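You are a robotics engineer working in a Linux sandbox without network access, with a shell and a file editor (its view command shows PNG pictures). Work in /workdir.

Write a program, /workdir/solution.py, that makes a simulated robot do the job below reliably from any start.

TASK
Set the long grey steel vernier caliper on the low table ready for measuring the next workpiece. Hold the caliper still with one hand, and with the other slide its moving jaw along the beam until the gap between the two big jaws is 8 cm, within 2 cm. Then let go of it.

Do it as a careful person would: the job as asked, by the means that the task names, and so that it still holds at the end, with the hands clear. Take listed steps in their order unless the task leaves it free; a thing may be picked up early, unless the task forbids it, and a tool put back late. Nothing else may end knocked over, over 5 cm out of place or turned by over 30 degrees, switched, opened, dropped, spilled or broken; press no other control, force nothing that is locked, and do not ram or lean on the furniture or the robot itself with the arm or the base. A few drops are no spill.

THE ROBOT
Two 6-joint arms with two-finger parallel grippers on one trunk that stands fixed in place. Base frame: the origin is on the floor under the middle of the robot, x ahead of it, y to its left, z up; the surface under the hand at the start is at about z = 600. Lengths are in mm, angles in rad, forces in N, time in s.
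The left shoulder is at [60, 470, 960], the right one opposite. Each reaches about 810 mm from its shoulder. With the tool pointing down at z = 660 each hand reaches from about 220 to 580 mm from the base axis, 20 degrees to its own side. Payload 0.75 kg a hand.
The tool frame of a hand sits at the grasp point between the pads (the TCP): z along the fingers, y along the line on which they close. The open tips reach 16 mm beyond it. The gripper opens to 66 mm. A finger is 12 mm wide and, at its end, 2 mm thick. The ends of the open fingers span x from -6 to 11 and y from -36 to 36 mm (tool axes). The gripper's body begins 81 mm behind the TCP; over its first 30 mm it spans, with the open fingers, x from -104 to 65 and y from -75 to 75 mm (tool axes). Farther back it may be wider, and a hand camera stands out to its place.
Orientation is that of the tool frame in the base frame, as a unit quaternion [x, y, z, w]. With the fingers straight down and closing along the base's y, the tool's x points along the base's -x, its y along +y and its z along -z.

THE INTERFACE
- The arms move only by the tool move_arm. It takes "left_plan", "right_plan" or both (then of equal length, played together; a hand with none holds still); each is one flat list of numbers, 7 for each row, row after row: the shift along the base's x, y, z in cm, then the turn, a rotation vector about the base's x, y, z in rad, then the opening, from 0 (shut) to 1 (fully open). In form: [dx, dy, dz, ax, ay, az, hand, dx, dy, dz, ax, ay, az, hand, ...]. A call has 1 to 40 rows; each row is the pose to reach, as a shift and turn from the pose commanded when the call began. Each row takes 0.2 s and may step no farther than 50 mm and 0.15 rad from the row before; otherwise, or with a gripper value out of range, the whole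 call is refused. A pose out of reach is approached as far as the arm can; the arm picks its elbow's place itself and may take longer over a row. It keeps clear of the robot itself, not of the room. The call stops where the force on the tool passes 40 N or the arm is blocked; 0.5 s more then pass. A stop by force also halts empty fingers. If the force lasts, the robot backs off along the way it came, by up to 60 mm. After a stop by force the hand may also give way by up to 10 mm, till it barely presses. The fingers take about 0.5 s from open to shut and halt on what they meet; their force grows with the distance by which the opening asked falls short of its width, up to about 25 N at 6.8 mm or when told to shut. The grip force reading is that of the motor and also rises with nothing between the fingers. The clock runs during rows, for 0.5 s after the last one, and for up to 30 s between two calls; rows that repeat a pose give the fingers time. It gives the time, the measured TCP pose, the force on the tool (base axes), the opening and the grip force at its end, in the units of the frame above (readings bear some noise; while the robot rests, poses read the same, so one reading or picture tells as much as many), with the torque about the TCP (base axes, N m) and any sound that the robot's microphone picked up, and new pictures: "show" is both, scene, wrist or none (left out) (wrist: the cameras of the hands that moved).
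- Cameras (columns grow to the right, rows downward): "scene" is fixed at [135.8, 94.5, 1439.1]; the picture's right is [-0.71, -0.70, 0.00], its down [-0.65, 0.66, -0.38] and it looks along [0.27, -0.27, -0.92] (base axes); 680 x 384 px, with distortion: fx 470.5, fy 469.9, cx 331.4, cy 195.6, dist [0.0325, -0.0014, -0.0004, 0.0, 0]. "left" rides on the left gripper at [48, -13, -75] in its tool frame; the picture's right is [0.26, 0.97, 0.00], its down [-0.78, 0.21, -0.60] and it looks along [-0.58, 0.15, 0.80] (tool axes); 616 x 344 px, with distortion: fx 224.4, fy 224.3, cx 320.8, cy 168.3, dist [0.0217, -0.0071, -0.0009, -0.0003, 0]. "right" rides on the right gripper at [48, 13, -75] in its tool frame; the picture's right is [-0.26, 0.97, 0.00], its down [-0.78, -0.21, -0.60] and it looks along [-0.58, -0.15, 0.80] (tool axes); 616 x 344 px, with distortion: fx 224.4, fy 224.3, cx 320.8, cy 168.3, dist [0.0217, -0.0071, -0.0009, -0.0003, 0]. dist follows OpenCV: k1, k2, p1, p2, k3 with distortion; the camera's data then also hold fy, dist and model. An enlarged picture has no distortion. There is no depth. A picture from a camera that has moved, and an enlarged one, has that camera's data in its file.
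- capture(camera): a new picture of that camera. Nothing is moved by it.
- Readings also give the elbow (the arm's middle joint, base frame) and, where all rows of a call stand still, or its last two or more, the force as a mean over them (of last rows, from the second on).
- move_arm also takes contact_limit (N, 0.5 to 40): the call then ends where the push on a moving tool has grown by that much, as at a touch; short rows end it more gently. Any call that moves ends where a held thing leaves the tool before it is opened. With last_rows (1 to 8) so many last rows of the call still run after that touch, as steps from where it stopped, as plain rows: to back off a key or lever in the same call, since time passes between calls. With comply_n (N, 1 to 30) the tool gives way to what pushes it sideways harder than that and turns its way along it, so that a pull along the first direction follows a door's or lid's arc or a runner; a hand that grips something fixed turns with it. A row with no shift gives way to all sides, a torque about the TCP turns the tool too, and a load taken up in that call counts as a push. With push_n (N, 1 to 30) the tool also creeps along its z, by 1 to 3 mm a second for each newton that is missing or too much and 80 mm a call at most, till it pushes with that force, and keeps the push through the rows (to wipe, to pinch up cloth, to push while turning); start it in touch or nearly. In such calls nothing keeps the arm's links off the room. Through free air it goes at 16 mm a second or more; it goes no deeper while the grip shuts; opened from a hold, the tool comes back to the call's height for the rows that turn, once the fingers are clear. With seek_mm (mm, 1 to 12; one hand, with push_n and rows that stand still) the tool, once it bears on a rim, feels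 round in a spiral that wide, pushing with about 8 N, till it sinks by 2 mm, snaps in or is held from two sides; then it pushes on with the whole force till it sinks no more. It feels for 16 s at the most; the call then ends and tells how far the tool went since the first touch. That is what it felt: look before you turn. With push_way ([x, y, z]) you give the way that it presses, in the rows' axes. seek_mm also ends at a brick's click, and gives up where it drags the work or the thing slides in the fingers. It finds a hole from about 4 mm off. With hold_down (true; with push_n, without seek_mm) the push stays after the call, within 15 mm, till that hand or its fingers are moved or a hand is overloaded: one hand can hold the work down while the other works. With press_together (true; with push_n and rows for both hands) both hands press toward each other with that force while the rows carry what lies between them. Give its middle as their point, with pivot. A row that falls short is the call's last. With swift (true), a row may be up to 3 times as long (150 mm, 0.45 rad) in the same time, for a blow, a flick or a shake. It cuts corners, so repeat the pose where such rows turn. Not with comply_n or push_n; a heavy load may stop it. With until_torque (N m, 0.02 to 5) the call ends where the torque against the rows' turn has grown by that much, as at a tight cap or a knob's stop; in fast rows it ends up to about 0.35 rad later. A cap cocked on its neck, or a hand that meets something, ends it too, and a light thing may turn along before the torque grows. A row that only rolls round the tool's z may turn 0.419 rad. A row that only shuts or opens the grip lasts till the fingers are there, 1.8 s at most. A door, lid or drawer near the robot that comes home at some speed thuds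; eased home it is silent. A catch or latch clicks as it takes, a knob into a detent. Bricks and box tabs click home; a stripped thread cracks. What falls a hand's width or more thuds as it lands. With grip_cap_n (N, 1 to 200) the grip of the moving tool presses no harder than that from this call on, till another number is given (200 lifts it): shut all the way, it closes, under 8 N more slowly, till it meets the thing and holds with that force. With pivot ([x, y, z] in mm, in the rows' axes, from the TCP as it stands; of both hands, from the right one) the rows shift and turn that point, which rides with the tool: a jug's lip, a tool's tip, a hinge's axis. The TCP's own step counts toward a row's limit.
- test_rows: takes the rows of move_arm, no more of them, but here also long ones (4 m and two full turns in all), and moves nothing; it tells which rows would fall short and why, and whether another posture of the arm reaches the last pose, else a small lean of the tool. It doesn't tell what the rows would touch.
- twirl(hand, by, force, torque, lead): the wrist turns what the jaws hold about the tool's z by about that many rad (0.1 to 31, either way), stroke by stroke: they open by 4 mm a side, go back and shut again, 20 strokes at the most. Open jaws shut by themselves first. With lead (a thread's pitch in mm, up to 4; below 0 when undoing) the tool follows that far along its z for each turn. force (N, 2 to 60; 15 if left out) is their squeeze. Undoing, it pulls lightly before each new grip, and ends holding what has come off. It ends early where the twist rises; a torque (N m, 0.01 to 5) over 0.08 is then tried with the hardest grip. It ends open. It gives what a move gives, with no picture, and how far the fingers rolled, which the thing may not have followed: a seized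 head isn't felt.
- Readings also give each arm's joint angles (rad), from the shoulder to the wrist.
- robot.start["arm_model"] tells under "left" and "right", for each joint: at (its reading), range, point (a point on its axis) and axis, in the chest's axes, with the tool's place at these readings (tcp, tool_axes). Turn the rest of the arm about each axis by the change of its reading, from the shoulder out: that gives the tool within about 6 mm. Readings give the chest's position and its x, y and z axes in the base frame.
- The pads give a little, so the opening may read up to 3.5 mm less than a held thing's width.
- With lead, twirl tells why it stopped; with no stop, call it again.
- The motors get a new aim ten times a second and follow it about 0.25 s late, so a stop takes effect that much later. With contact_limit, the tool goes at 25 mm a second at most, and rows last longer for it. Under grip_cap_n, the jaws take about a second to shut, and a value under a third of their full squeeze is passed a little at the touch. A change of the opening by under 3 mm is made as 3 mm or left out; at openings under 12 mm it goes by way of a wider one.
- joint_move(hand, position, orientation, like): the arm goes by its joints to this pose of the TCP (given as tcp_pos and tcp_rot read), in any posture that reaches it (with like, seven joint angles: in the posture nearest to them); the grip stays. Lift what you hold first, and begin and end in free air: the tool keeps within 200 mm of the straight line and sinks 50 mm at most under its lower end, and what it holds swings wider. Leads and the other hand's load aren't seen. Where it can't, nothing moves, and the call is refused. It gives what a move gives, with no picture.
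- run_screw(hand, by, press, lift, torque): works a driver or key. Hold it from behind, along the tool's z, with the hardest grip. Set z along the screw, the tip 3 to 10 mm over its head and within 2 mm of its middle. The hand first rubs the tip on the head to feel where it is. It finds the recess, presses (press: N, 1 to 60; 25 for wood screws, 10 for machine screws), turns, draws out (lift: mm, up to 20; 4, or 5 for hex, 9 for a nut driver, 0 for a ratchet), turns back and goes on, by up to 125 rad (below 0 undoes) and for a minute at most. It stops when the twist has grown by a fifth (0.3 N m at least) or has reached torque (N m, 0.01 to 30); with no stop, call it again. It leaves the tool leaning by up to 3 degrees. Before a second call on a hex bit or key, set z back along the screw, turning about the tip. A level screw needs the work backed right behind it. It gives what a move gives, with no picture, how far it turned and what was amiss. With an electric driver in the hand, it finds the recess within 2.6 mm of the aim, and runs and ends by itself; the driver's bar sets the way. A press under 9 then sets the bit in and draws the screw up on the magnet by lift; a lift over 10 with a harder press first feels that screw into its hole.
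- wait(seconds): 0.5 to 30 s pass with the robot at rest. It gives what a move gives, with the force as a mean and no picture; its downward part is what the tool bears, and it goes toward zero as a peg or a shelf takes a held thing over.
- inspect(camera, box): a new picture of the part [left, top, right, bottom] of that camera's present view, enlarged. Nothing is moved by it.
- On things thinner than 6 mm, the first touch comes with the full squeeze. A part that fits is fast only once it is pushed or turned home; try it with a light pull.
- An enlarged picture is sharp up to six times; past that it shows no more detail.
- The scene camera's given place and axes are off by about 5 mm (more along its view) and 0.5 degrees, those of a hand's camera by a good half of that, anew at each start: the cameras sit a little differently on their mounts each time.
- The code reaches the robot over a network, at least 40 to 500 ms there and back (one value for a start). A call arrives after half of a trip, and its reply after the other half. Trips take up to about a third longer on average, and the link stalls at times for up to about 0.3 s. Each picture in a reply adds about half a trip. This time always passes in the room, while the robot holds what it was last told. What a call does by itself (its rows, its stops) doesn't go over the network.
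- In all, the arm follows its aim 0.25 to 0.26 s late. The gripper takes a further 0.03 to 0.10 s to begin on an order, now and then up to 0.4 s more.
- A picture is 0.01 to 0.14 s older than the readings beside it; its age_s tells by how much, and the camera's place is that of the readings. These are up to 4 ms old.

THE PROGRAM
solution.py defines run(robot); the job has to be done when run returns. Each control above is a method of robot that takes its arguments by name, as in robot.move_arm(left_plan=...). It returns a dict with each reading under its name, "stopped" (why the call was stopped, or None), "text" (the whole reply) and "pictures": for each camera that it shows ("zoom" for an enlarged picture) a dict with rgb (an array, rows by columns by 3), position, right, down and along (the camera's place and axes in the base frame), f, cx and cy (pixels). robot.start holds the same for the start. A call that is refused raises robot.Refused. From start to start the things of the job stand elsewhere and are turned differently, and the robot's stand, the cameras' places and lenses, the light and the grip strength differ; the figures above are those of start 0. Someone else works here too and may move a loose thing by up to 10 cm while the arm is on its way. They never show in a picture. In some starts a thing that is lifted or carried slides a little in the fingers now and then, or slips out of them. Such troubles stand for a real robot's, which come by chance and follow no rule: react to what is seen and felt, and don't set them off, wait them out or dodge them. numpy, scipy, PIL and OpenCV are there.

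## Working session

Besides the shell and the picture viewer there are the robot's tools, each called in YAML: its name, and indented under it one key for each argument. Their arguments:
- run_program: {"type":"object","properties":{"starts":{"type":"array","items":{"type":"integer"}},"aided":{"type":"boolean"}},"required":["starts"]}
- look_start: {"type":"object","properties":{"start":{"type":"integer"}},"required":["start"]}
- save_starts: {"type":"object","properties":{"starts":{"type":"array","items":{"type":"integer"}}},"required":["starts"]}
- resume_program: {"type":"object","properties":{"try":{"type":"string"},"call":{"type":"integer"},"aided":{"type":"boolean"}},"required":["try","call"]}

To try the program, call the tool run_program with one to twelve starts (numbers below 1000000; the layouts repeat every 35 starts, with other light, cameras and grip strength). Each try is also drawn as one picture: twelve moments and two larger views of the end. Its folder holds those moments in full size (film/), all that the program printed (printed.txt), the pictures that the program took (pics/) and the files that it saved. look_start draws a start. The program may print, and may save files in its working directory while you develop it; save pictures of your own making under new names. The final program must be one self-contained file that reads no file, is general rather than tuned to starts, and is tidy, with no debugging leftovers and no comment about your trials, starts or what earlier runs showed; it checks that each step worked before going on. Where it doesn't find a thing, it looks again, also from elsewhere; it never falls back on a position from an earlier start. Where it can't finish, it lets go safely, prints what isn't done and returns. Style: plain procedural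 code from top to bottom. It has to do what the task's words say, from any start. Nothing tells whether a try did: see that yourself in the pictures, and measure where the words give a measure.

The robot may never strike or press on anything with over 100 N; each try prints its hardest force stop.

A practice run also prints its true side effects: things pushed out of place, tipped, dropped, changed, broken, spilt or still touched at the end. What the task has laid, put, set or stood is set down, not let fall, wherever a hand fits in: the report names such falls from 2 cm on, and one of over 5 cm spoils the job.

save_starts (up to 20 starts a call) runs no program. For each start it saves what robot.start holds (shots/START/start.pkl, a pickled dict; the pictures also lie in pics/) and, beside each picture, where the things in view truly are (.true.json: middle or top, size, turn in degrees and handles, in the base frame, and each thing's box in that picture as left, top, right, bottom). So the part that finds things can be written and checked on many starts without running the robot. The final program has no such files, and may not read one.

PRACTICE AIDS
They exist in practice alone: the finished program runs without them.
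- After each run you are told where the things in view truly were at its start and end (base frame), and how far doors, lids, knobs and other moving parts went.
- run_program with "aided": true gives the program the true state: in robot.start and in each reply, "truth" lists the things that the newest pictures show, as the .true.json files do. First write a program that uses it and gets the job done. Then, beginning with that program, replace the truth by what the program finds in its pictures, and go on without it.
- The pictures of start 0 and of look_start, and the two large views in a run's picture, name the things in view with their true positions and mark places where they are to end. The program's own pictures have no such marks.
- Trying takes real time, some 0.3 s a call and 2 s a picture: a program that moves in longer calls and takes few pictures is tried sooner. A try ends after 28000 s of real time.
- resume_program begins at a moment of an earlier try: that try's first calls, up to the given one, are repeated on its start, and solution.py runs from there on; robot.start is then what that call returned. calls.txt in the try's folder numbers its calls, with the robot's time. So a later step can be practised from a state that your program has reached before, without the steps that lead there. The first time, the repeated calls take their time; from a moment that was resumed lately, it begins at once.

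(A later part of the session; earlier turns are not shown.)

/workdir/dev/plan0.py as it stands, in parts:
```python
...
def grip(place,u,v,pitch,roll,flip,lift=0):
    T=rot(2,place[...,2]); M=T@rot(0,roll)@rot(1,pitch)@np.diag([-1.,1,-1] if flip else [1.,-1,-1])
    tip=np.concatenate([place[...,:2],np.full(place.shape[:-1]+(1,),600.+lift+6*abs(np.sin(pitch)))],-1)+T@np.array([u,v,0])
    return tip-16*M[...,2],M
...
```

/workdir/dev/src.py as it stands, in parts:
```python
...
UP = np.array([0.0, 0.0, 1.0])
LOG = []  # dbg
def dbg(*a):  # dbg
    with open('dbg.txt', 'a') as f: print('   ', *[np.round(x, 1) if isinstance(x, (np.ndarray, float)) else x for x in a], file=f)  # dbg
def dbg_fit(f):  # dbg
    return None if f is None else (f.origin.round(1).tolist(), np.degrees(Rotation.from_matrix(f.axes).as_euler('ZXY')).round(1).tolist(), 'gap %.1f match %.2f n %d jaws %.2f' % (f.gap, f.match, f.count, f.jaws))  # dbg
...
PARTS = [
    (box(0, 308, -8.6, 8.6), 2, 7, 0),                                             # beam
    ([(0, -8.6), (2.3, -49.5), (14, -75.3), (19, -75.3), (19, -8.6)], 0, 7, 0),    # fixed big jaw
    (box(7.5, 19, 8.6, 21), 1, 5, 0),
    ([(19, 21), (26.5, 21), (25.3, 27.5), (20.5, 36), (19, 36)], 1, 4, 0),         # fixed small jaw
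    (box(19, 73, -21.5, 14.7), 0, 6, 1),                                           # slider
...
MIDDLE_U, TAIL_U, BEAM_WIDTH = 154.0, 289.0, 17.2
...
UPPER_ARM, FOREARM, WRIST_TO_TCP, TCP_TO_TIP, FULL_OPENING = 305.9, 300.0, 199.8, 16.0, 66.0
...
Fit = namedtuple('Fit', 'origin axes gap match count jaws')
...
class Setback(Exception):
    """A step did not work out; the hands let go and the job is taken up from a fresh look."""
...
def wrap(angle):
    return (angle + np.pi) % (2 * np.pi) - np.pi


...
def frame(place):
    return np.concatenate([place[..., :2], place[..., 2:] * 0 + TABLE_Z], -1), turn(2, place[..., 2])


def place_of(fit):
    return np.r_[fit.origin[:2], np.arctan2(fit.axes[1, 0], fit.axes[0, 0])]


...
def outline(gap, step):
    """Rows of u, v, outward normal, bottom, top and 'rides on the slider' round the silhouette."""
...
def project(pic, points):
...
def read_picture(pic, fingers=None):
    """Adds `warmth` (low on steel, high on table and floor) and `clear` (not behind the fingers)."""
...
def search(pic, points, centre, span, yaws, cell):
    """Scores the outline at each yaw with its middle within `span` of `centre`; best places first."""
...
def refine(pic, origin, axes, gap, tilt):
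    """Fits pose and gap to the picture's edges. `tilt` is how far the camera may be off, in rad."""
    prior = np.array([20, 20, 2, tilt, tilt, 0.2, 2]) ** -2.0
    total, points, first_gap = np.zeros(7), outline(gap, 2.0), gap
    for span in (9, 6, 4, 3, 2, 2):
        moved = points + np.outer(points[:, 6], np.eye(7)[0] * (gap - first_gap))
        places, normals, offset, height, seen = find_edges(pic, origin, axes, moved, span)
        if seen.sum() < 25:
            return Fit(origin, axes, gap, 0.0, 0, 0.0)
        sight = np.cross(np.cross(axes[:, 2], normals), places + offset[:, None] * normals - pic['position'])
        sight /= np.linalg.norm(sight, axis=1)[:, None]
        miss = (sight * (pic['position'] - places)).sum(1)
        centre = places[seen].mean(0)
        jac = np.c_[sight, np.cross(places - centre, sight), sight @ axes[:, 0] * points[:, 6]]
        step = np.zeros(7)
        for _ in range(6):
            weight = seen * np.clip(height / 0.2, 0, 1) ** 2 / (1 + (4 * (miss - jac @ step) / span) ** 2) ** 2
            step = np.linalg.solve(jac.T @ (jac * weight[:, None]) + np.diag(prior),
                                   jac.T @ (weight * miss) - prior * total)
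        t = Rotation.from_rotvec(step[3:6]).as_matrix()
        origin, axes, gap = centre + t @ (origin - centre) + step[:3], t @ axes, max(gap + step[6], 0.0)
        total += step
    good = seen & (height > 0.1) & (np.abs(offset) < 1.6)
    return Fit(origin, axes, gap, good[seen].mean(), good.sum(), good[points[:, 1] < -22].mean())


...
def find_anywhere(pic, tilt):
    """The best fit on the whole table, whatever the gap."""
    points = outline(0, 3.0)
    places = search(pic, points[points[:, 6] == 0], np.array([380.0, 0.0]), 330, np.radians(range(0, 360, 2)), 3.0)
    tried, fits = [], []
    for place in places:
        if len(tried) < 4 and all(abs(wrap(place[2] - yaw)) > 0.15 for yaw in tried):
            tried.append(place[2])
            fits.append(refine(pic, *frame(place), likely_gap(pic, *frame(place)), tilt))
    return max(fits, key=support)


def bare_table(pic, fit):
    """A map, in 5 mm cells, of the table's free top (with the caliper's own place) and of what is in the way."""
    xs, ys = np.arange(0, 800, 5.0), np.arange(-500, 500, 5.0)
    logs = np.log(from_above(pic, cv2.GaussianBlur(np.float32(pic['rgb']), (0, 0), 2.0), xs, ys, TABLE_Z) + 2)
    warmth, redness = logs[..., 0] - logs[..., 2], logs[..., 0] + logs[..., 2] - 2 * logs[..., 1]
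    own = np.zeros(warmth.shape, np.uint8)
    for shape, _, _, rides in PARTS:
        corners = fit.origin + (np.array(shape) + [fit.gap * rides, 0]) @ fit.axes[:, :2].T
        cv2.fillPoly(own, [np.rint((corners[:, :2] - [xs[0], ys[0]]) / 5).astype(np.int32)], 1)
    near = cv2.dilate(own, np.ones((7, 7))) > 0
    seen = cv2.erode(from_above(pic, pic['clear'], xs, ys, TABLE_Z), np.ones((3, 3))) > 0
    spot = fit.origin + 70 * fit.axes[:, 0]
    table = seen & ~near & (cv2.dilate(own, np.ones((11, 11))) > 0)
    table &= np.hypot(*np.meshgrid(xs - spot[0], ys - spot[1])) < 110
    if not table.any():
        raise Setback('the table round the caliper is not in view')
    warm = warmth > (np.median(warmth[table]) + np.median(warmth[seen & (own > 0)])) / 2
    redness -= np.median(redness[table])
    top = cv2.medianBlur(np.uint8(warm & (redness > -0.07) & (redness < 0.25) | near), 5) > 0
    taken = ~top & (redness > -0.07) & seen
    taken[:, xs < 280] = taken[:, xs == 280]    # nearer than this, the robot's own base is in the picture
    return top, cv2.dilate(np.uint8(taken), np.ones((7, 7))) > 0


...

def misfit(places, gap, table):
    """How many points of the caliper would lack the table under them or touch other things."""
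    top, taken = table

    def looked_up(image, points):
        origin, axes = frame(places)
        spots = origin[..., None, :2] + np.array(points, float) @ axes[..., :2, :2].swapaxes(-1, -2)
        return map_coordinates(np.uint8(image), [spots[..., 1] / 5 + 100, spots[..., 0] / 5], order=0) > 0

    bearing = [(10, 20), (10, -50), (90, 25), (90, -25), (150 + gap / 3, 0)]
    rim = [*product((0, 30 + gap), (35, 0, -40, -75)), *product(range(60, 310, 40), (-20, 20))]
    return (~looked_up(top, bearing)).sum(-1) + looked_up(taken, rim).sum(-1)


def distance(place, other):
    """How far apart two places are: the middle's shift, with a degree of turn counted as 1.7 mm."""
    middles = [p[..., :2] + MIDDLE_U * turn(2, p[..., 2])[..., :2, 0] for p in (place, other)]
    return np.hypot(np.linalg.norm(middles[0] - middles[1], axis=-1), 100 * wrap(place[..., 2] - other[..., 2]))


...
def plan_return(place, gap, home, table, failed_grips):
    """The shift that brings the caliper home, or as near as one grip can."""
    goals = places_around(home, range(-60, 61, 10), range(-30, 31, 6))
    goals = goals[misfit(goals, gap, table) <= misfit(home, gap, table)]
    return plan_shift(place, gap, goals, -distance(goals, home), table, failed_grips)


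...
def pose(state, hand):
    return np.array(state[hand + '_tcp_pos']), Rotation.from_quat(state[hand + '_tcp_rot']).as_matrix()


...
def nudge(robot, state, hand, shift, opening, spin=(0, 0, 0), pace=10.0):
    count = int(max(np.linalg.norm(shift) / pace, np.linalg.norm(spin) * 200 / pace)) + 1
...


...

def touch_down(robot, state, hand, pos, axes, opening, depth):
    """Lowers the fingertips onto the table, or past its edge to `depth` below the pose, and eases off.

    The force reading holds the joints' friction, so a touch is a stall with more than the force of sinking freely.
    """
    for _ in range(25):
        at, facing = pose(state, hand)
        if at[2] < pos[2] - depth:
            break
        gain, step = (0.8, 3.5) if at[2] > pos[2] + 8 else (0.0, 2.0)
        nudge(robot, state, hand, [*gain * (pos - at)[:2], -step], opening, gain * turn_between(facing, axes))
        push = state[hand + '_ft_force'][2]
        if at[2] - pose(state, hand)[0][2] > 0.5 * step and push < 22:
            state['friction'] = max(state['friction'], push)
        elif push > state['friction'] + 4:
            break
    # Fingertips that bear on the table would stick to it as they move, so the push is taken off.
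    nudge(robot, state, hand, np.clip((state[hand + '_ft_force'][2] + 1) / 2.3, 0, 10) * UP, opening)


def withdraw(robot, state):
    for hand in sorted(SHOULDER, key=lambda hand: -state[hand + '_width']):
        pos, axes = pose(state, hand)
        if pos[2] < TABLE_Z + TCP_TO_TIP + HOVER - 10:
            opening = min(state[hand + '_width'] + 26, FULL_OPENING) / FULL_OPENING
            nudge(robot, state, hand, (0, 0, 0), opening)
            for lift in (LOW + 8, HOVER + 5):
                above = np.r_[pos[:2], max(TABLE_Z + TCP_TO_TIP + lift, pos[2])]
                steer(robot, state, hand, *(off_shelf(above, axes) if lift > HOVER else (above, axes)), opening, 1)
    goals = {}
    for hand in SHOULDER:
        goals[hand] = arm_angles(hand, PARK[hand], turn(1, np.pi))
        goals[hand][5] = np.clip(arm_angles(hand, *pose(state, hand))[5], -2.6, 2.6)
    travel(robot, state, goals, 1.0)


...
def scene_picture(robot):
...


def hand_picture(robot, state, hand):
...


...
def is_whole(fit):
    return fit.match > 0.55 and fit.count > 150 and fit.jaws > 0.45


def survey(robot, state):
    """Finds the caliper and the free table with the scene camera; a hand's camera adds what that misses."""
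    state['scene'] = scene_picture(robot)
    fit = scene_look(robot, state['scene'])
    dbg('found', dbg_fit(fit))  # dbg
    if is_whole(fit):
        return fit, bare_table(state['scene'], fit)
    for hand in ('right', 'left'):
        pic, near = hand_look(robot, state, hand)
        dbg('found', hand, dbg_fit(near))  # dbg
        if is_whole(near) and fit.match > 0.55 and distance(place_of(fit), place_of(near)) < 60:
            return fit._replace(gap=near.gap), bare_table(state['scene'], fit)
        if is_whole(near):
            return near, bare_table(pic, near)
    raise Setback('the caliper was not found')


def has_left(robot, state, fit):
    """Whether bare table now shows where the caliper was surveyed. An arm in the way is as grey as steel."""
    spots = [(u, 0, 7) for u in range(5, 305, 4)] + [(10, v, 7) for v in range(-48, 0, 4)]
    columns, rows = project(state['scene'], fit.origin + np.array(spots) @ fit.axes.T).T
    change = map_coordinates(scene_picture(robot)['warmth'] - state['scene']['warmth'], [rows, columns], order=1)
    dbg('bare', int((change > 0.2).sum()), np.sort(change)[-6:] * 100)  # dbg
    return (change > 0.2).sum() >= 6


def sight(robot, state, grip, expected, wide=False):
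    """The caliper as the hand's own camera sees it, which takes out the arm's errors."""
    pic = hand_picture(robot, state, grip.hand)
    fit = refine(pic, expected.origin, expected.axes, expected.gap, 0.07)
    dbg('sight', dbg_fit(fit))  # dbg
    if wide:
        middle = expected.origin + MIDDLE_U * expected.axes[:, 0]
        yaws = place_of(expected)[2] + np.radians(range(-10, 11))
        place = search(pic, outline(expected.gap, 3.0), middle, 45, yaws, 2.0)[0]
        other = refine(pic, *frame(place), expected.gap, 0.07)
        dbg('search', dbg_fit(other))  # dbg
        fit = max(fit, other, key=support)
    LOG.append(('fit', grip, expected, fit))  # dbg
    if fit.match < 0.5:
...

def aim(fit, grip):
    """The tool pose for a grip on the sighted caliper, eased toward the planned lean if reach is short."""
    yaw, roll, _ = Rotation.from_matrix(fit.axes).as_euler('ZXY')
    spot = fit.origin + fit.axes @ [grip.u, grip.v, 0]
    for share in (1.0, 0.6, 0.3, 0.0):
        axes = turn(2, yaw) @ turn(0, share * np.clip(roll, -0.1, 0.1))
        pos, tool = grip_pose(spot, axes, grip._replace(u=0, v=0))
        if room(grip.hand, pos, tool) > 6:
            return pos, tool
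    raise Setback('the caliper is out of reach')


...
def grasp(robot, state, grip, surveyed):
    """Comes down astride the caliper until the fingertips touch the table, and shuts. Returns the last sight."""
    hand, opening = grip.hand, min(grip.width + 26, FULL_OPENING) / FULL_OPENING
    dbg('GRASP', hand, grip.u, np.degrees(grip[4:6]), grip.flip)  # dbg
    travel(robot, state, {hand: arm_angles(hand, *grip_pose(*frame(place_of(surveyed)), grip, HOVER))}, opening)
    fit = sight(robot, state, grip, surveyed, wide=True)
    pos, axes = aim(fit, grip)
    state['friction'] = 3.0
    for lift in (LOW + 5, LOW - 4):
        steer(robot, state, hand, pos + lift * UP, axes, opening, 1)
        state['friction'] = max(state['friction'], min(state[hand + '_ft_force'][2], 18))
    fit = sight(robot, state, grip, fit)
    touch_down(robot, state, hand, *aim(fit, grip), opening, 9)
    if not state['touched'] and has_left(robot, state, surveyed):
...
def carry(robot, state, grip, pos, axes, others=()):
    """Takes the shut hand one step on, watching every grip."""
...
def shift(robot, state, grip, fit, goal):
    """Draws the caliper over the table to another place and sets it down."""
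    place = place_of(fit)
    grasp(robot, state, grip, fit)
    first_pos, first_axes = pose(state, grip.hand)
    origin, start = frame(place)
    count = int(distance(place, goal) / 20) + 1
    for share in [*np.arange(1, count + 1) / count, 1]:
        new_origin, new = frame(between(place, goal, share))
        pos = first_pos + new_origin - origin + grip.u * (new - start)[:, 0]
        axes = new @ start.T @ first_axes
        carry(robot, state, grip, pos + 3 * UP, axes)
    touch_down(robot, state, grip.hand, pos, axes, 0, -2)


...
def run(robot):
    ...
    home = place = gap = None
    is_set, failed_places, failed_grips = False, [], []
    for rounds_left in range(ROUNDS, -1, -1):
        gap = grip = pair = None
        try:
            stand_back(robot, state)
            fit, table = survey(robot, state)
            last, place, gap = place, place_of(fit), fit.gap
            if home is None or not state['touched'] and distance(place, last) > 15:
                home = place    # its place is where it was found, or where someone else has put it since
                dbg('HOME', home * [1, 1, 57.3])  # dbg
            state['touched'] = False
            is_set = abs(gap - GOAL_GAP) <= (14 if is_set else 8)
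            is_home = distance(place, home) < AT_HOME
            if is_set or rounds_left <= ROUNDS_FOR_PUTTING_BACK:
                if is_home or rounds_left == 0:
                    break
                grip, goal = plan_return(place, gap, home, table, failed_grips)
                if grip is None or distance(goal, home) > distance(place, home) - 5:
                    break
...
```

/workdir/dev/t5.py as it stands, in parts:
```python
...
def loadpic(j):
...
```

View /workdir/dev/a.png

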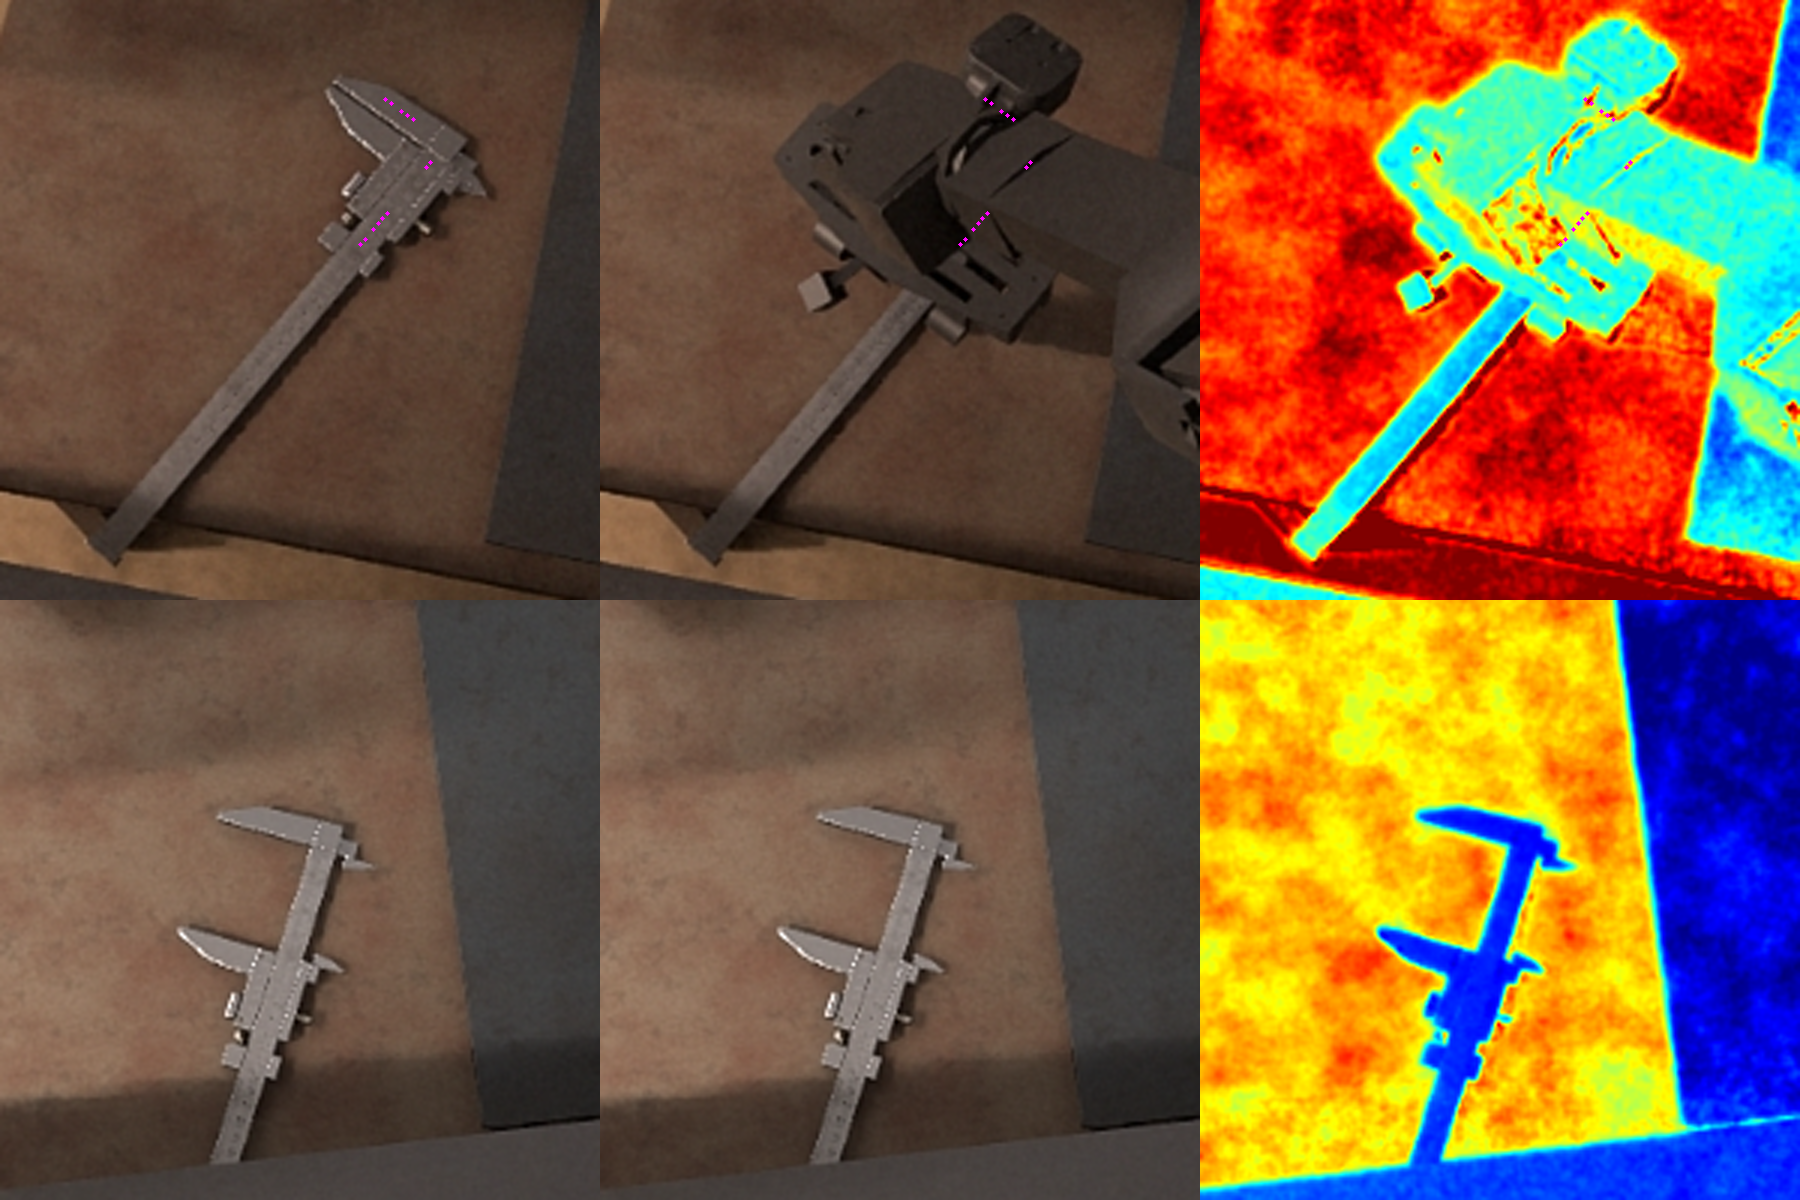

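```bash
cd /workdir/dev; python3 - <<'E'
s=open('src.py').read()
def rep(a,b,n=1):
    global s
    assert s.count(a)==n,(a,s.count(a))
    s=s.replace(a,b)

rep("""    return Fit(origin, axes, gap, good[seen].mean(), good.sum(), good[points[:, 1] < -22].mean())
""","""    jaws = min(good[(points[:, 1] < -22) & (points[:, 6] == rides)].mean() for rides in (0, 1))
    return Fit(origin, axes, gap, good[seen].mean(), good.sum(), jaws)
""")
rep("""    points = outline(0, 3.0)
    places = search(pic, points[points[:, 6] == 0], np.array([380.0, 0.0]), 330, np.radians(range(0, 360, 2)), 3.0)
""","""    points = outline(0, 3.0)
    points = points[points[:, 6] == 0]
    points[points[:, 0] < 19, 2:4] *= 2.5    # the head, not the length of beam in view, fixes the place
    places = search(pic, points, np.array([380.0, 0.0]), 330, np.radians(range(0, 360, 2)), 3.0)
""")
rep("""def bare_table(pic, fit):
    \"\"\"A map, in 5 mm cells, of the table's free top (with the caliper's own place) and of what is in the way.\"\"\"
""","""def find_near(pic, expected, tilt):
    \"\"\"The best fit within a few cm and degrees of the expected one.\"\"\"
    middle = expected.origin + MIDDLE_U * expected.axes[:, 0]
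    yaws = place_of(expected)[2] + np.radians(range(-10, 11))
    place = search(pic, outline(expected.gap, 3.0), middle, 45, yaws, 2.0)[0]
    fits = [refine(pic, *start, expected.gap, tilt) for start in (expected[:2], frame(place))]
    dbg('near', *map(dbg_fit, fits))  # dbg
    return max(fits, key=support)


def bare_table(pic, fit):
    \"\"\"Maps in 5 mm cells: the table's free top, with the caliper's own place, and the mm to other things.\"\"\"
""")
rep("""    return top, cv2.dilate(np.uint8(taken), np.ones((7, 7))) > 0
""","""    return top, 5 * cv2.distanceTransform(np.uint8(~taken), cv2.DIST_L2, 3)
""")
i=s.index("def misfit(places"); j=s.index("def distance(place")
s=s[:i]+'''def looked_up(image, places, points):
    origin, axes = frame(places)
    spots = origin[..., None, :2] + np.array(points, float) @ axes[..., :2, :2].swapaxes(-1, -2)
    return map_coordinates(np.float32(image), [spots[..., 1] / 5 + 100, spots[..., 0] / 5], order=0, mode='nearest')


def misfit(places, gap, table):
    """How many points of the caliper would lack the table under them or come close to other things."""
    bearing = [(10, 20), (10, -50), (90, 25), (90, -25), (150 + gap / 3, 0)]
    rim = [*product((0, 30 + gap), (35, 0, -40, -75)), *product(range(60, 310, 40), (-20, 20))]
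    return (looked_up(table[0], places, bearing) == 0).sum(-1) + (looked_up(table[1], places, rim) < 17).sum(-1)


def rests(places, gap, table):
    """Whether the caliper can be left there: with its weight well over the table, and on nothing else."""
    weight = [(102 + gap / 3 + 22 * np.cos(a), 22 * np.sin(a) - 6) for a in np.radians(range(0, 360, 45))]
    corners = [(u + gap * rides, v) for shape, _, _, rides in PARTS for u, v in shape]
    return looked_up(table[0], places, weight).all(-1) & looked_up(table[1], places, corners).all(-1)


'''+s[j:]
rep("""    goals = goals[misfit(goals, gap, table) <= misfit(home, gap, table)]
""","""    goals = goals[rests(goals, gap, table)]
""")
rep("""    # Fingertips that bear on the table would stick to it as they move, so the push is taken off.
    nudge(robot, state, hand, np.clip((state[hand + '_ft_force'][2] + 1) / 2.3, 0, 10) * UP, opening)
""","""    ease_off(robot, state, hand, opening)
""")
rep("""def touch_down(robot""","""def ease_off(robot, state, hand, opening):
    \"\"\"Takes the downward push off, since fingertips that bear on the table stick to it as they open or shut.\"\"\"
    nudge(robot, state, hand, np.clip((state[hand + '_ft_force'][2] + 1) / 2.3, 0, 10) * UP, opening)


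def touch_down(robot""")
rep("""            opening = min(state[hand + '_width'] + 26, FULL_OPENING) / FULL_OPENING
            nudge(robot, state, hand, (0, 0, 0), opening)
""","""            width = min(state[hand + '_width'], FULL_OPENING)
            ease_off(robot, state, hand, 0 if state[hand + '_finger_force'] > 8 else max(width, 0) / FULL_OPENING)
            opening = min(width + 26, FULL_OPENING) / FULL_OPENING
            nudge(robot, state, hand, 2 * UP, opening)
""")
rep("fit.count > 150 and fit.jaws > 0.45","fit.count > 150 and fit.jaws > 0.35")
rep("""        if is_whole(near) and fit.match > 0.55 and distance(place_of(fit), place_of(near)) < 60:
            return fit._replace(gap=near.gap), bare_table(state['scene'], fit)
        if is_whole(near):
            return near, bare_table(pic, near)
""","""        if is_whole(near):
            fit = find_near(state['scene'], Fit(*frame(place_of(near)), *near[2:]), 0.005)
            if fit.match > 0.55 and fit.count > 120:
                return fit._replace(gap=near.gap), bare_table(state['scene'], fit)
            return near, bare_table(pic, near)
""")
i=s.index("def has_left("); j=s.index("def aim(")
s=s[:i]+'''def has_left(robot, state, fit):
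    """Whether bare table now shows where the caliper was surveyed. An arm in the way is grey or dark."""
    spots = [(u, 0, 7) for u in range(5, 305, 4)] + [(10, v, 7) for v in range(-48, 0, 4)]
    before, now = state['scene'], scene_picture(robot)
    bare = (now['warmth'] > before['warmth'] + 0.2) & (now['rgb'][..., 0] > 0.55 * before['rgb'][..., 0])
    columns, rows = project(before, fit.origin + np.array(spots) @ fit.axes.T).T
    dbg('bare', map_coordinates(np.uint8(bare), [rows, columns], order=0).sum())  # dbg
    return map_coordinates(np.uint8(bare), [rows, columns], order=0).sum() >= 6


def sight(robot, state, grip, expected, first=False):
    """The caliper as the hand's own camera sees it, which takes out the arm's errors."""
    pic = hand_picture(robot, state, grip.hand)
    fit = find_near(pic, expected, 0.07) if first else refine(pic, *expected[:3], 0.07)
    dbg('sight', dbg_fit(fit))  # dbg
    LOG.append(('fit', grip, expected, fit))  # dbg
    if fit.match < 0.5:
        raise Setback('the caliper is not where it was seen')
    return fit


'''+s[j:]
rep("surveyed, wide=True","surveyed, first=True")
rep("""    count = int(distance(place, goal) / 20) + 1
""","""    count = int(distance(place, goal) / 15) + 1
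""")
rep("""        carry(robot, state, grip, pos + 3 * UP, axes)
""","""        for _ in range(6):    # a caliper that is pressed onto the table twists in the grip or catches on the edge
            if pose(state, grip.hand)[0][2] < pos[2] + 2.5:
                nudge(robot, state, grip.hand, 3 * UP, 0)
        carry(robot, state, grip, pos + 6 * UP, axes)
""")
rep("""            if home is None or not state['touched'] and distance(place, last) > 15:
                home = place    # its place is where it was found, or where someone else has put it since
                dbg('HOME', home * [1, 1, 57.3])  # dbg
""","""            if home is None:
                home = place
            elif not state['touched'] and distance(place, last) > 15:
                print('Someone has moved the caliper; only what the robot has shifted is to be undone.')
                home = home + place - last
                dbg('HOME', home * [1, 1, 57.3])  # dbg
""")
open('src.py','w').write(s)
E
cp src.py ../solution.py; cat > t8.py <<'E'
# scene finder over all saved survey pictures
from src import *
from t5 import loadpic
import glob,re,sys,os
from multiprocessing import Pool
def job(a):
    run,j,T=a
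    pic=read_picture(loadpic(j)); fit=find_anywhere(pic,0.005)
    z=j[:-14]+'%03d_zoom.json'%(int(j[-14:-11])+1)
    fit=refine(read_picture(loadpic(z)),*fit[:3],0.005)
    e=np.hypot(*(fit.origin[:2]-T[:2])); 
    return (run,j[-14:-11],round(e),round(np.degrees(wrap(place_of(fit)[2]-np.radians(T[2]))),1),round(fit.gap-T[3],1),round(fit.match,2),fit.count,round(fit.jaws,2),is_whole(fit))
jobs=[]
for run in sorted(sum([glob.glob('../runs/%s_*'%p) for p in sys.argv[1:]],[])):
    Ts=[[float(x) for x in re.search(r"'TRUE', \[(.*?), (.*?)\], (.*?), 'tilt'.*\], (.*?)\)",l).groups()] for l in open(run+'/dbg.txt') if l.startswith('    scene') and 'TRUE' in l and 'None)' not in l]
    zs=sorted(glob.glob(run+'/pics/*_zoom.json'))
    if len(zs)!=len(Ts): print('skip',run); continue
    for z,T in zip(zs,Ts): jobs.append((run[8:],z[:-13]+'%03d_scene.json'%(int(z[-13:-10])-1),np.array(T)))
with Pool(os.cpu_count()) as p: R=p.map(job,jobs)
for r in R:
    if r[2]>20 or abs(r[3])>2 or abs(r[4])>2.5 or not r[-1] or r[5]<0.8 or r[7]<0.6: print(r)
print(len(R),'min match',min(r[5] for r in R),'min jaws',min(r[7] for r in R))
E
nproc; python3 t8.py 009 025
```

```text
2
('009_start2', '042', 1, np.float64(-0.5), np.float64(1.1), np.float64(0.83), np.int64(415), np.float64(0.54), np.True_)
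('025_start1', '003', 17, np.float64(0.2), np.float64(1.9), np.float64(0.81), np.int64(409), np.float64(0.54), np.True_)
('025_start6', '003', 4, np.float64(-1.0), np.float64(1.5), np.float64(0.75), np.int64(373), np.float64(0.55), np.True_)
75 min match 0.75 min jaws 0.54
```

run_program:
  starts: [12,9,7,13,14,16,17,18,19]
  aided: true

```text
start 12: the program ran to its end; ended at 272 s after 172 calls; force stops 0; side effects: none; picture: runs/026_start12/film.png
truly, at the start (base frame, mm): long vernier caliper middle [361.0, -68.0, 604.0], turned 153.0 degrees; long vernier caliper slider middle [453.0, -118.0, 603.0], slid to 2.0 (shut 0.0, open 200.0); long vernier caliper lock screw middle [428.0, -150.0, 605.0], turned to 0.0 degrees (shut 0.0, open 90.0); dark steel plate middle [595.0, -413.0, 603.0], turned 90.0 degrees; pipe wrench middle [830.0, 5.0, 615.0], turned 176.0 degrees
truly, at the end (base frame, mm): long vernier caliper middle [381.0, -2.0, 604.0], turned 162.0 degrees; long vernier caliper slider middle [407.0, -12.0, 603.0], slid to 78.9 (shut 0.0, open 200.0); dark steel plate middle [595.0, -413.0, 603.0], turned 90.0 degrees; long vernier caliper lock screw middle [387.0, -47.0, 605.0], turned to 0.0 degrees (shut 0.0, open 90.0)
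truly, parts that move: long vernier caliper slider slides from 0 (shut) to 200 (open) mm: 2 at the start, 1.3 to 79.1 on the way, 78.9 at the end; long vernier caliper lock screw turns from 0 (shut) to 90 (open) degrees: 0 at the start, 0 to 0 on the way, 0 at the end
Drawing the caliper to where both hands reach it.
Setback: the caliper is not where it was seen.
Someone has moved the caliper; only what the robot has shifted is to be undone.
Drawing the caliper to where both hands reach it.
Holding the beam and sliding the jaw from a gap of 2 mm.
Putting the caliper back in its place.
The gap is 79 mm and the hands are clear.

start 9: the program ran to its end; ended at 272 s after 171 calls; force stops 0; side effects: none; picture: runs/026_start9/film.png
truly, at the start (base frame, mm): long vernier caliper middle [378.0, 73.0, 604.0], turned 85.0 degrees; long vernier caliper slider middle [367.0, -32.0, 603.0], slid to 2.0 (shut 0.0, open 200.0); dark steel plate middle [545.0, -363.0, 603.0], turned 90.0 degrees; long vernier caliper lock screw middle [328.0, -20.0, 605.0], turned to 0.0 degrees (shut 0.0, open 90.0); pipe wrench middle [780.0, 55.0, 615.0], turned 176.0 degrees
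truly, at the end (base frame, mm): long vernier caliper middle [375.0, 72.0, 604.0], turned 85.0 degrees; long vernier caliper slider middle [371.0, 44.0, 603.0], slid to 79.1 (shut 0.0, open 200.0); dark steel plate middle [545.0, -363.0, 603.0], turned 90.0 degrees; long vernier caliper lock screw middle [332.0, 55.0, 605.0], turned to 0.0 degrees (shut 0.0, open 90.0)
truly, parts that move: long vernier caliper slider slides from 0 (shut) to 200 (open) mm: 2 at the start, 1 to 79.1 on the way, 79.1 at the end; long vernier caliper lock screw turns from 0 (shut) to 90 (open) degrees: 0 at the start, 0 to 0 on the way, 0 at the end
Drawing the caliper to where both hands reach it.
Holding the beam and sliding the jaw from a gap of 1 mm.
Putting the caliper back in its place.
The gap is 79 mm and the hands are clear.

start 7: the program ran to its end; ended at 223 s after 152 calls; force stops 0; side effects: none; picture: runs/026_start7/film.png
truly, at the start (base frame, mm): long vernier caliper middle [297.0, -10.0, 604.0], turned 157.0 degrees; long vernier caliper slider middle [392.0, -53.0, 603.0], slid to 2.0 (shut 0.0, open 200.0); dark steel plate middle [545.0, -363.0, 603.0], turned 90.0 degrees; long vernier caliper lock screw middle [370.0, -86.0, 605.0], turned to 0.0 degrees (shut 0.0, open 90.0)
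truly, at the end (base frame, mm): long vernier caliper middle [288.0, -14.0, 604.0], turned 157.0 degrees; long vernier caliper slider middle [315.0, -27.0, 603.0], slid to 77.3 (shut 0.0, open 200.0); dark steel plate middle [545.0, -363.0, 603.0], turned 90.0 degrees; long vernier caliper lock screw middle [292.0, -60.0, 605.0], turned to 0.0 degrees (shut 0.0, open 90.0)
truly, parts that move: long vernier caliper slider slides from 0 (shut) to 200 (open) mm: 2 at the start, 1.8 to 77.3 on the way, 77.3 at the end; long vernier caliper lock screw turns from 0 (shut) to 90 (open) degrees: 0 at the start, 0 to 0 on the way, 0 at the end
Drawing the caliper to where both hands reach it.
Setback: a move was stopped: stopped in row 6 (right hand): the held thing left the tool; the commanded pose is now the measured one.
Holding the beam and sliding the jaw from a gap of 2 mm.
Putting the caliper back in its place.
The gap is 77 mm and the hands are clear.

start 13: the program ran to its end; ended at 350 s after 236 calls; force stops 0; side effects: none; picture: runs/026_start13/film.png
truly, at the start (base frame, mm): long vernier caliper middle [352.0, 70.0, 604.0], turned 132.0 degrees; long vernier caliper slider middle [421.0, -9.0, 603.0], slid to 2.0 (shut 0.0, open 200.0); dark steel plate middle [545.0, -362.0, 603.0], turned 90.0 degrees; pipe wrench middle [780.0, 55.0, 615.0], turned 176.0 degrees
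truly, at the end (base frame, mm): long vernier caliper middle [355.0, 66.0, 604.0], turned 133.0 degrees; long vernier caliper slider middle [376.0, 40.0, 603.0], slid to 73.3 (shut 0.0, open 200.0); dark steel plate middle [545.0, -362.0, 603.0], turned 90.0 degrees; long vernier caliper lock screw middle [342.0, 19.0, 605.0], turned to 0.0 degrees (shut 0.0, open 90.0)
truly, parts that move: long vernier caliper slider slides from 0 (shut) to 200 (open) mm: 2 at the start, 0.4 to 76.4 on the way, 73.3 at the end; long vernier caliper lock screw turns from 0 (shut) to 90 (open) degrees: 0 at the start, 0 to 0 on the way, 0 at the end
Drawing the caliper to where both hands reach it.
Holding the beam and sliding the jaw from a gap of 1 mm.
Putting the caliper back in its place.
Setback: a move was stopped: stopped in row 5 (left hand): the held thing left the tool; the commanded pose is now the measured one.
Putting the caliper back in its place.
Setback: a move was stopped: stopped in row 4 (left hand): the held thing left the tool; the commanded pose is now the measured one.
Putting the caliper back in its place.
The gap is 74 mm and the hands are clear.

start 14: the program ran to its end; ended at 144 s after 83 calls; force stops 0; side effects: none; picture: runs/026_start14/film.png
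truly, at the start (base frame, mm): long vernier caliper middle [318.0, 66.0, 604.0], turned 79.0 degrees; long vernier caliper slider middle [296.0, -36.0, 603.0], slid to 2.0 (shut 0.0, open 200.0); long vernier caliper lock screw middle [259.0, -21.0, 605.0], turned to 0.0 degrees (shut 0.0, open 90.0); dark steel plate middle [545.0, -363.0, 603.0], turned 90.0 degrees; pipe wrench middle [780.0, 55.0, 615.0], turned 176.0 degrees
truly, at the end (base frame, mm): long vernier caliper middle [305.0, 24.0, 604.0], turned 82.0 degrees; long vernier caliper slider middle [299.0, -3.0, 604.0], slid to 78.9 (shut 0.0, open 200.0); dark steel plate middle [545.0, -363.0, 603.0], turned 90.0 degrees; long vernier caliper lock screw middle [261.0, 10.0, 605.0], turned to 0.0 degrees (shut 0.0, open 90.0)
truly, parts that move: long vernier caliper slider slides from 0 (shut) to 200 (open) mm: 2 at the start, 2 to 78.9 on the way, 78.9 at the end; long vernier caliper lock screw turns from 0 (shut) to 90 (open) degrees: 0 at the start, 0 to 0 on the way, 0 at the end
Drawing the caliper to where both hands reach it.
Setback: the caliper is not where it was seen.
Someone has moved the caliper; only what the robot has shifted is to be undone.
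Holding the beam and sliding the jaw from a gap of 8 mm.
The gap is 80 mm and the hands are clear.

start 16: the program ran to its end; ended at 106 s after 60 calls; force stops 0; side effects: none; picture: runs/026_start16/film.png
truly, at the start (base frame, mm): long vernier caliper middle [449.0, -27.0, 604.0], turned 94.0 degrees; long vernier caliper slider middle [455.0, -132.0, 603.0], slid to 2.0 (shut 0.0, open 200.0); dark steel plate middle [545.0, -413.0, 603.0], turned 90.0 degrees; long vernier caliper lock screw middle [415.0, -127.0, 605.0], turned to 0.0 degrees (shut 0.0, open 90.0); pipe wrench middle [780.0, 5.0, 615.0], turned 176.0 degrees
truly, at the end (base frame, mm): long vernier caliper middle [551.0, -49.0, 604.0], turned 73.0 degrees; long vernier caliper slider middle [519.0, -149.0, 603.0], slid to 2.0 (shut 0.0, open 200.0); dark steel plate middle [545.0, -413.0, 603.0], turned 90.0 degrees; long vernier caliper lock screw middle [483.0, -130.0, 605.0], turned to 0.0 degrees (shut 0.0, open 90.0)
truly, parts that move: long vernier caliper slider slides from 0 (shut) to 200 (open) mm: 2 at the start, 2 to 2 on the way, 2 at the end; long vernier caliper lock screw turns from 0 (shut) to 90 (open) degrees: 0 at the start, 0 to 0 on the way, 0 at the end
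Drawing the caliper to where both hands reach it.
Setback: the caliper is not where it was seen.
Someone has moved the caliper; only what the robot has shifted is to be undone.
Setback: there is no way to bring the caliper within reach of both hands.
Setback: there is no way to bring the caliper within reach of both hands.
Setback: there is no way to bring the caliper within reach of both hands.
Setback: there is no way to bring the caliper within reach of both hands.
Setback: there is no way to bring the caliper within reach of both hands.
Setback: there is no way to bring the caliper within reach of both hands.
Setback: there is no way to bring the caliper within reach of both hands.
Setback: there is no way to bring the caliper within reach of both hands.
Setback: there is no way to bring the caliper within reach of both hands.
Setback: there is no way to bring the caliper within reach of both hands.
Setback: there is no way to bring the caliper within reach of both hands.
Setback: there is no way to bring the caliper within reach of both hands.
Setback: there is no way to bring the caliper within reach of both hands.
Setback: there is no way to bring the caliper within reach of both hands.
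Setback: there is no way to bring the caliper within reach of both hands.
Not done: the gap is 3 mm instead of 80 mm.

start 17: the program ran to its end; ended at 343 s after 212 calls; force stops 0; side effects: none; picture: runs/026_start17/film.png
truly, at the start (base frame, mm): long vernier caliper middle [338.0, -6.0, 604.0], turned 153.0 degrees; long vernier caliper slider middle [431.0, -55.0, 603.0], slid to 2.0 (shut 0.0, open 200.0); dark steel plate middle [545.0, -363.0, 603.0], turned 90.0 degrees; long vernier caliper lock screw middle [407.0, -86.0, 605.0], turned to 0.0 degrees (shut 0.0, open 90.0); pipe wrench middle [780.0, 55.0, 615.0], turned 176.0 degrees
truly, at the end (base frame, mm): long vernier caliper middle [337.0, -8.0, 604.0], turned 153.0 degrees; long vernier caliper slider middle [361.0, -22.0, 604.0], slid to 79.1 (shut 0.0, open 200.0); dark steel plate middle [545.0, -363.0, 603.0], turned 90.0 degrees; long vernier caliper lock screw middle [336.0, -53.0, 605.0], turned to 0.0 degrees (shut 0.0, open 90.0)
truly, parts that move: long vernier caliper slider slides from 0 (shut) to 200 (open) mm: 2 at the start, 2 to 79.8 on the way, 79.1 at the end; long vernier caliper lock screw turns from 0 (shut) to 90 (open) degrees: 0 at the start, 0 to 0 on the way, 0 at the end
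Drawing the caliper to where both hands reach it.
Holding the beam and sliding the jaw from a gap of 3 mm.
Putting the caliper back in its place.
Putting the caliper back in its place.
The gap is 79 mm and the hands are clear.

start 18: the program ran to its end; ended at 315 s after 190 calls; force stops 0; side effects: caliper was pushed out of place; picture: runs/026_start18/film.png
truly, at the start (base frame, mm): long vernier caliper middle [383.0, 70.0, 604.0], turned 103.0 degrees; long vernier caliper slider middle [405.0, -32.0, 603.0], slid to 2.0 (shut 0.0, open 200.0); long vernier caliper lock screw middle [365.0, -33.0, 605.0], turned to 0.0 degrees (shut 0.0, open 90.0); dark steel plate middle [545.0, -363.0, 603.0], turned 90.0 degrees; pipe wrench middle [780.0, 55.0, 615.0], turned 176.0 degrees
truly, at the end (base frame, mm): long vernier caliper middle [491.0, 21.0, 604.0], turned 69.0 degrees; long vernier caliper slider middle [479.0, -5.0, 603.0], slid to 78.8 (shut 0.0, open 200.0); dark steel plate middle [545.0, -363.0, 603.0], turned 90.0 degrees; long vernier caliper lock screw middle [445.0, 17.0, 605.0], turned to 0.0 degrees (shut 0.0, open 90.0)
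truly, parts that move: long vernier caliper slider slides from 0 (shut) to 200 (open) mm: 2 at the start, 2 to 81.1 on the way, 78.8 at the end; long vernier caliper lock screw turns from 0 (shut) to 90 (open) degrees: 0 at the start, 0 to 0 on the way, 0 at the end
Drawing the caliper to where both hands reach it.
Setback: the caliper is not where it was seen.
Someone has moved the caliper; only what the robot has shifted is to be undone.
Drawing the caliper to where both hands reach it.
Holding the beam and sliding the jaw from a gap of 3 mm.
Putting the caliper back in its place.
The gap is 80 mm and the hands are clear.

start 19: the program ran to its end; ended at 502 s after 304 calls; force stops 0; side effects: none; picture: runs/026_start19/film.png
truly, at the start (base frame, mm): long vernier caliper middle [330.0, 6.0, 604.0], turned 148.0 degrees; long vernier caliper slider middle [419.0, -50.0, 603.0], slid to 2.0 (shut 0.0, open 200.0); dark steel plate middle [545.0, -362.0, 603.0], turned 90.0 degrees; long vernier caliper lock screw middle [391.0, -79.0, 605.0], turned to 0.0 degrees (shut 0.0, open 90.0); pipe wrench middle [780.0, 55.0, 615.0], turned 176.0 degrees
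truly, at the end (base frame, mm): long vernier caliper middle [377.0, -30.0, 604.0], turned 151.0 degrees; long vernier caliper slider middle [401.0, -44.0, 603.0], slid to 79.2 (shut 0.0, open 200.0); dark steel plate middle [545.0, -362.0, 603.0], turned 90.0 degrees; long vernier caliper lock screw middle [375.0, -75.0, 605.0], turned to 0.0 degrees (shut 0.0, open 90.0)
truly, parts that move: long vernier caliper slider slides from 0 (shut) to 200 (open) mm: 2 at the start, 1 to 79.5 on the way, 79.2 at the end; long vernier caliper lock screw turns from 0 (shut) to 90 (open) degrees: 0 at the start, 0 to 0 on the way, 0 at the end
Drawing the caliper to where both hands reach it.
Setback: the caliper is out of reach.
Someone has moved the caliper; only what the robot has shifted is to be undone.
Drawing the caliper to where both hands reach it.
Setback: a move was stopped: stopped in row 6 (right hand): the held thing left the tool; the commanded pose is now the measured one.
Drawing the caliper to where both hands reach it.
Holding the beam and sliding the jaw from a gap of 3 mm.
Putting the caliper back in its place.
Setback: a grip was lost.
Putting the caliper back in its place.
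Putting the caliper back in its place.
The gap is 79 mm and the hands are clear.
```

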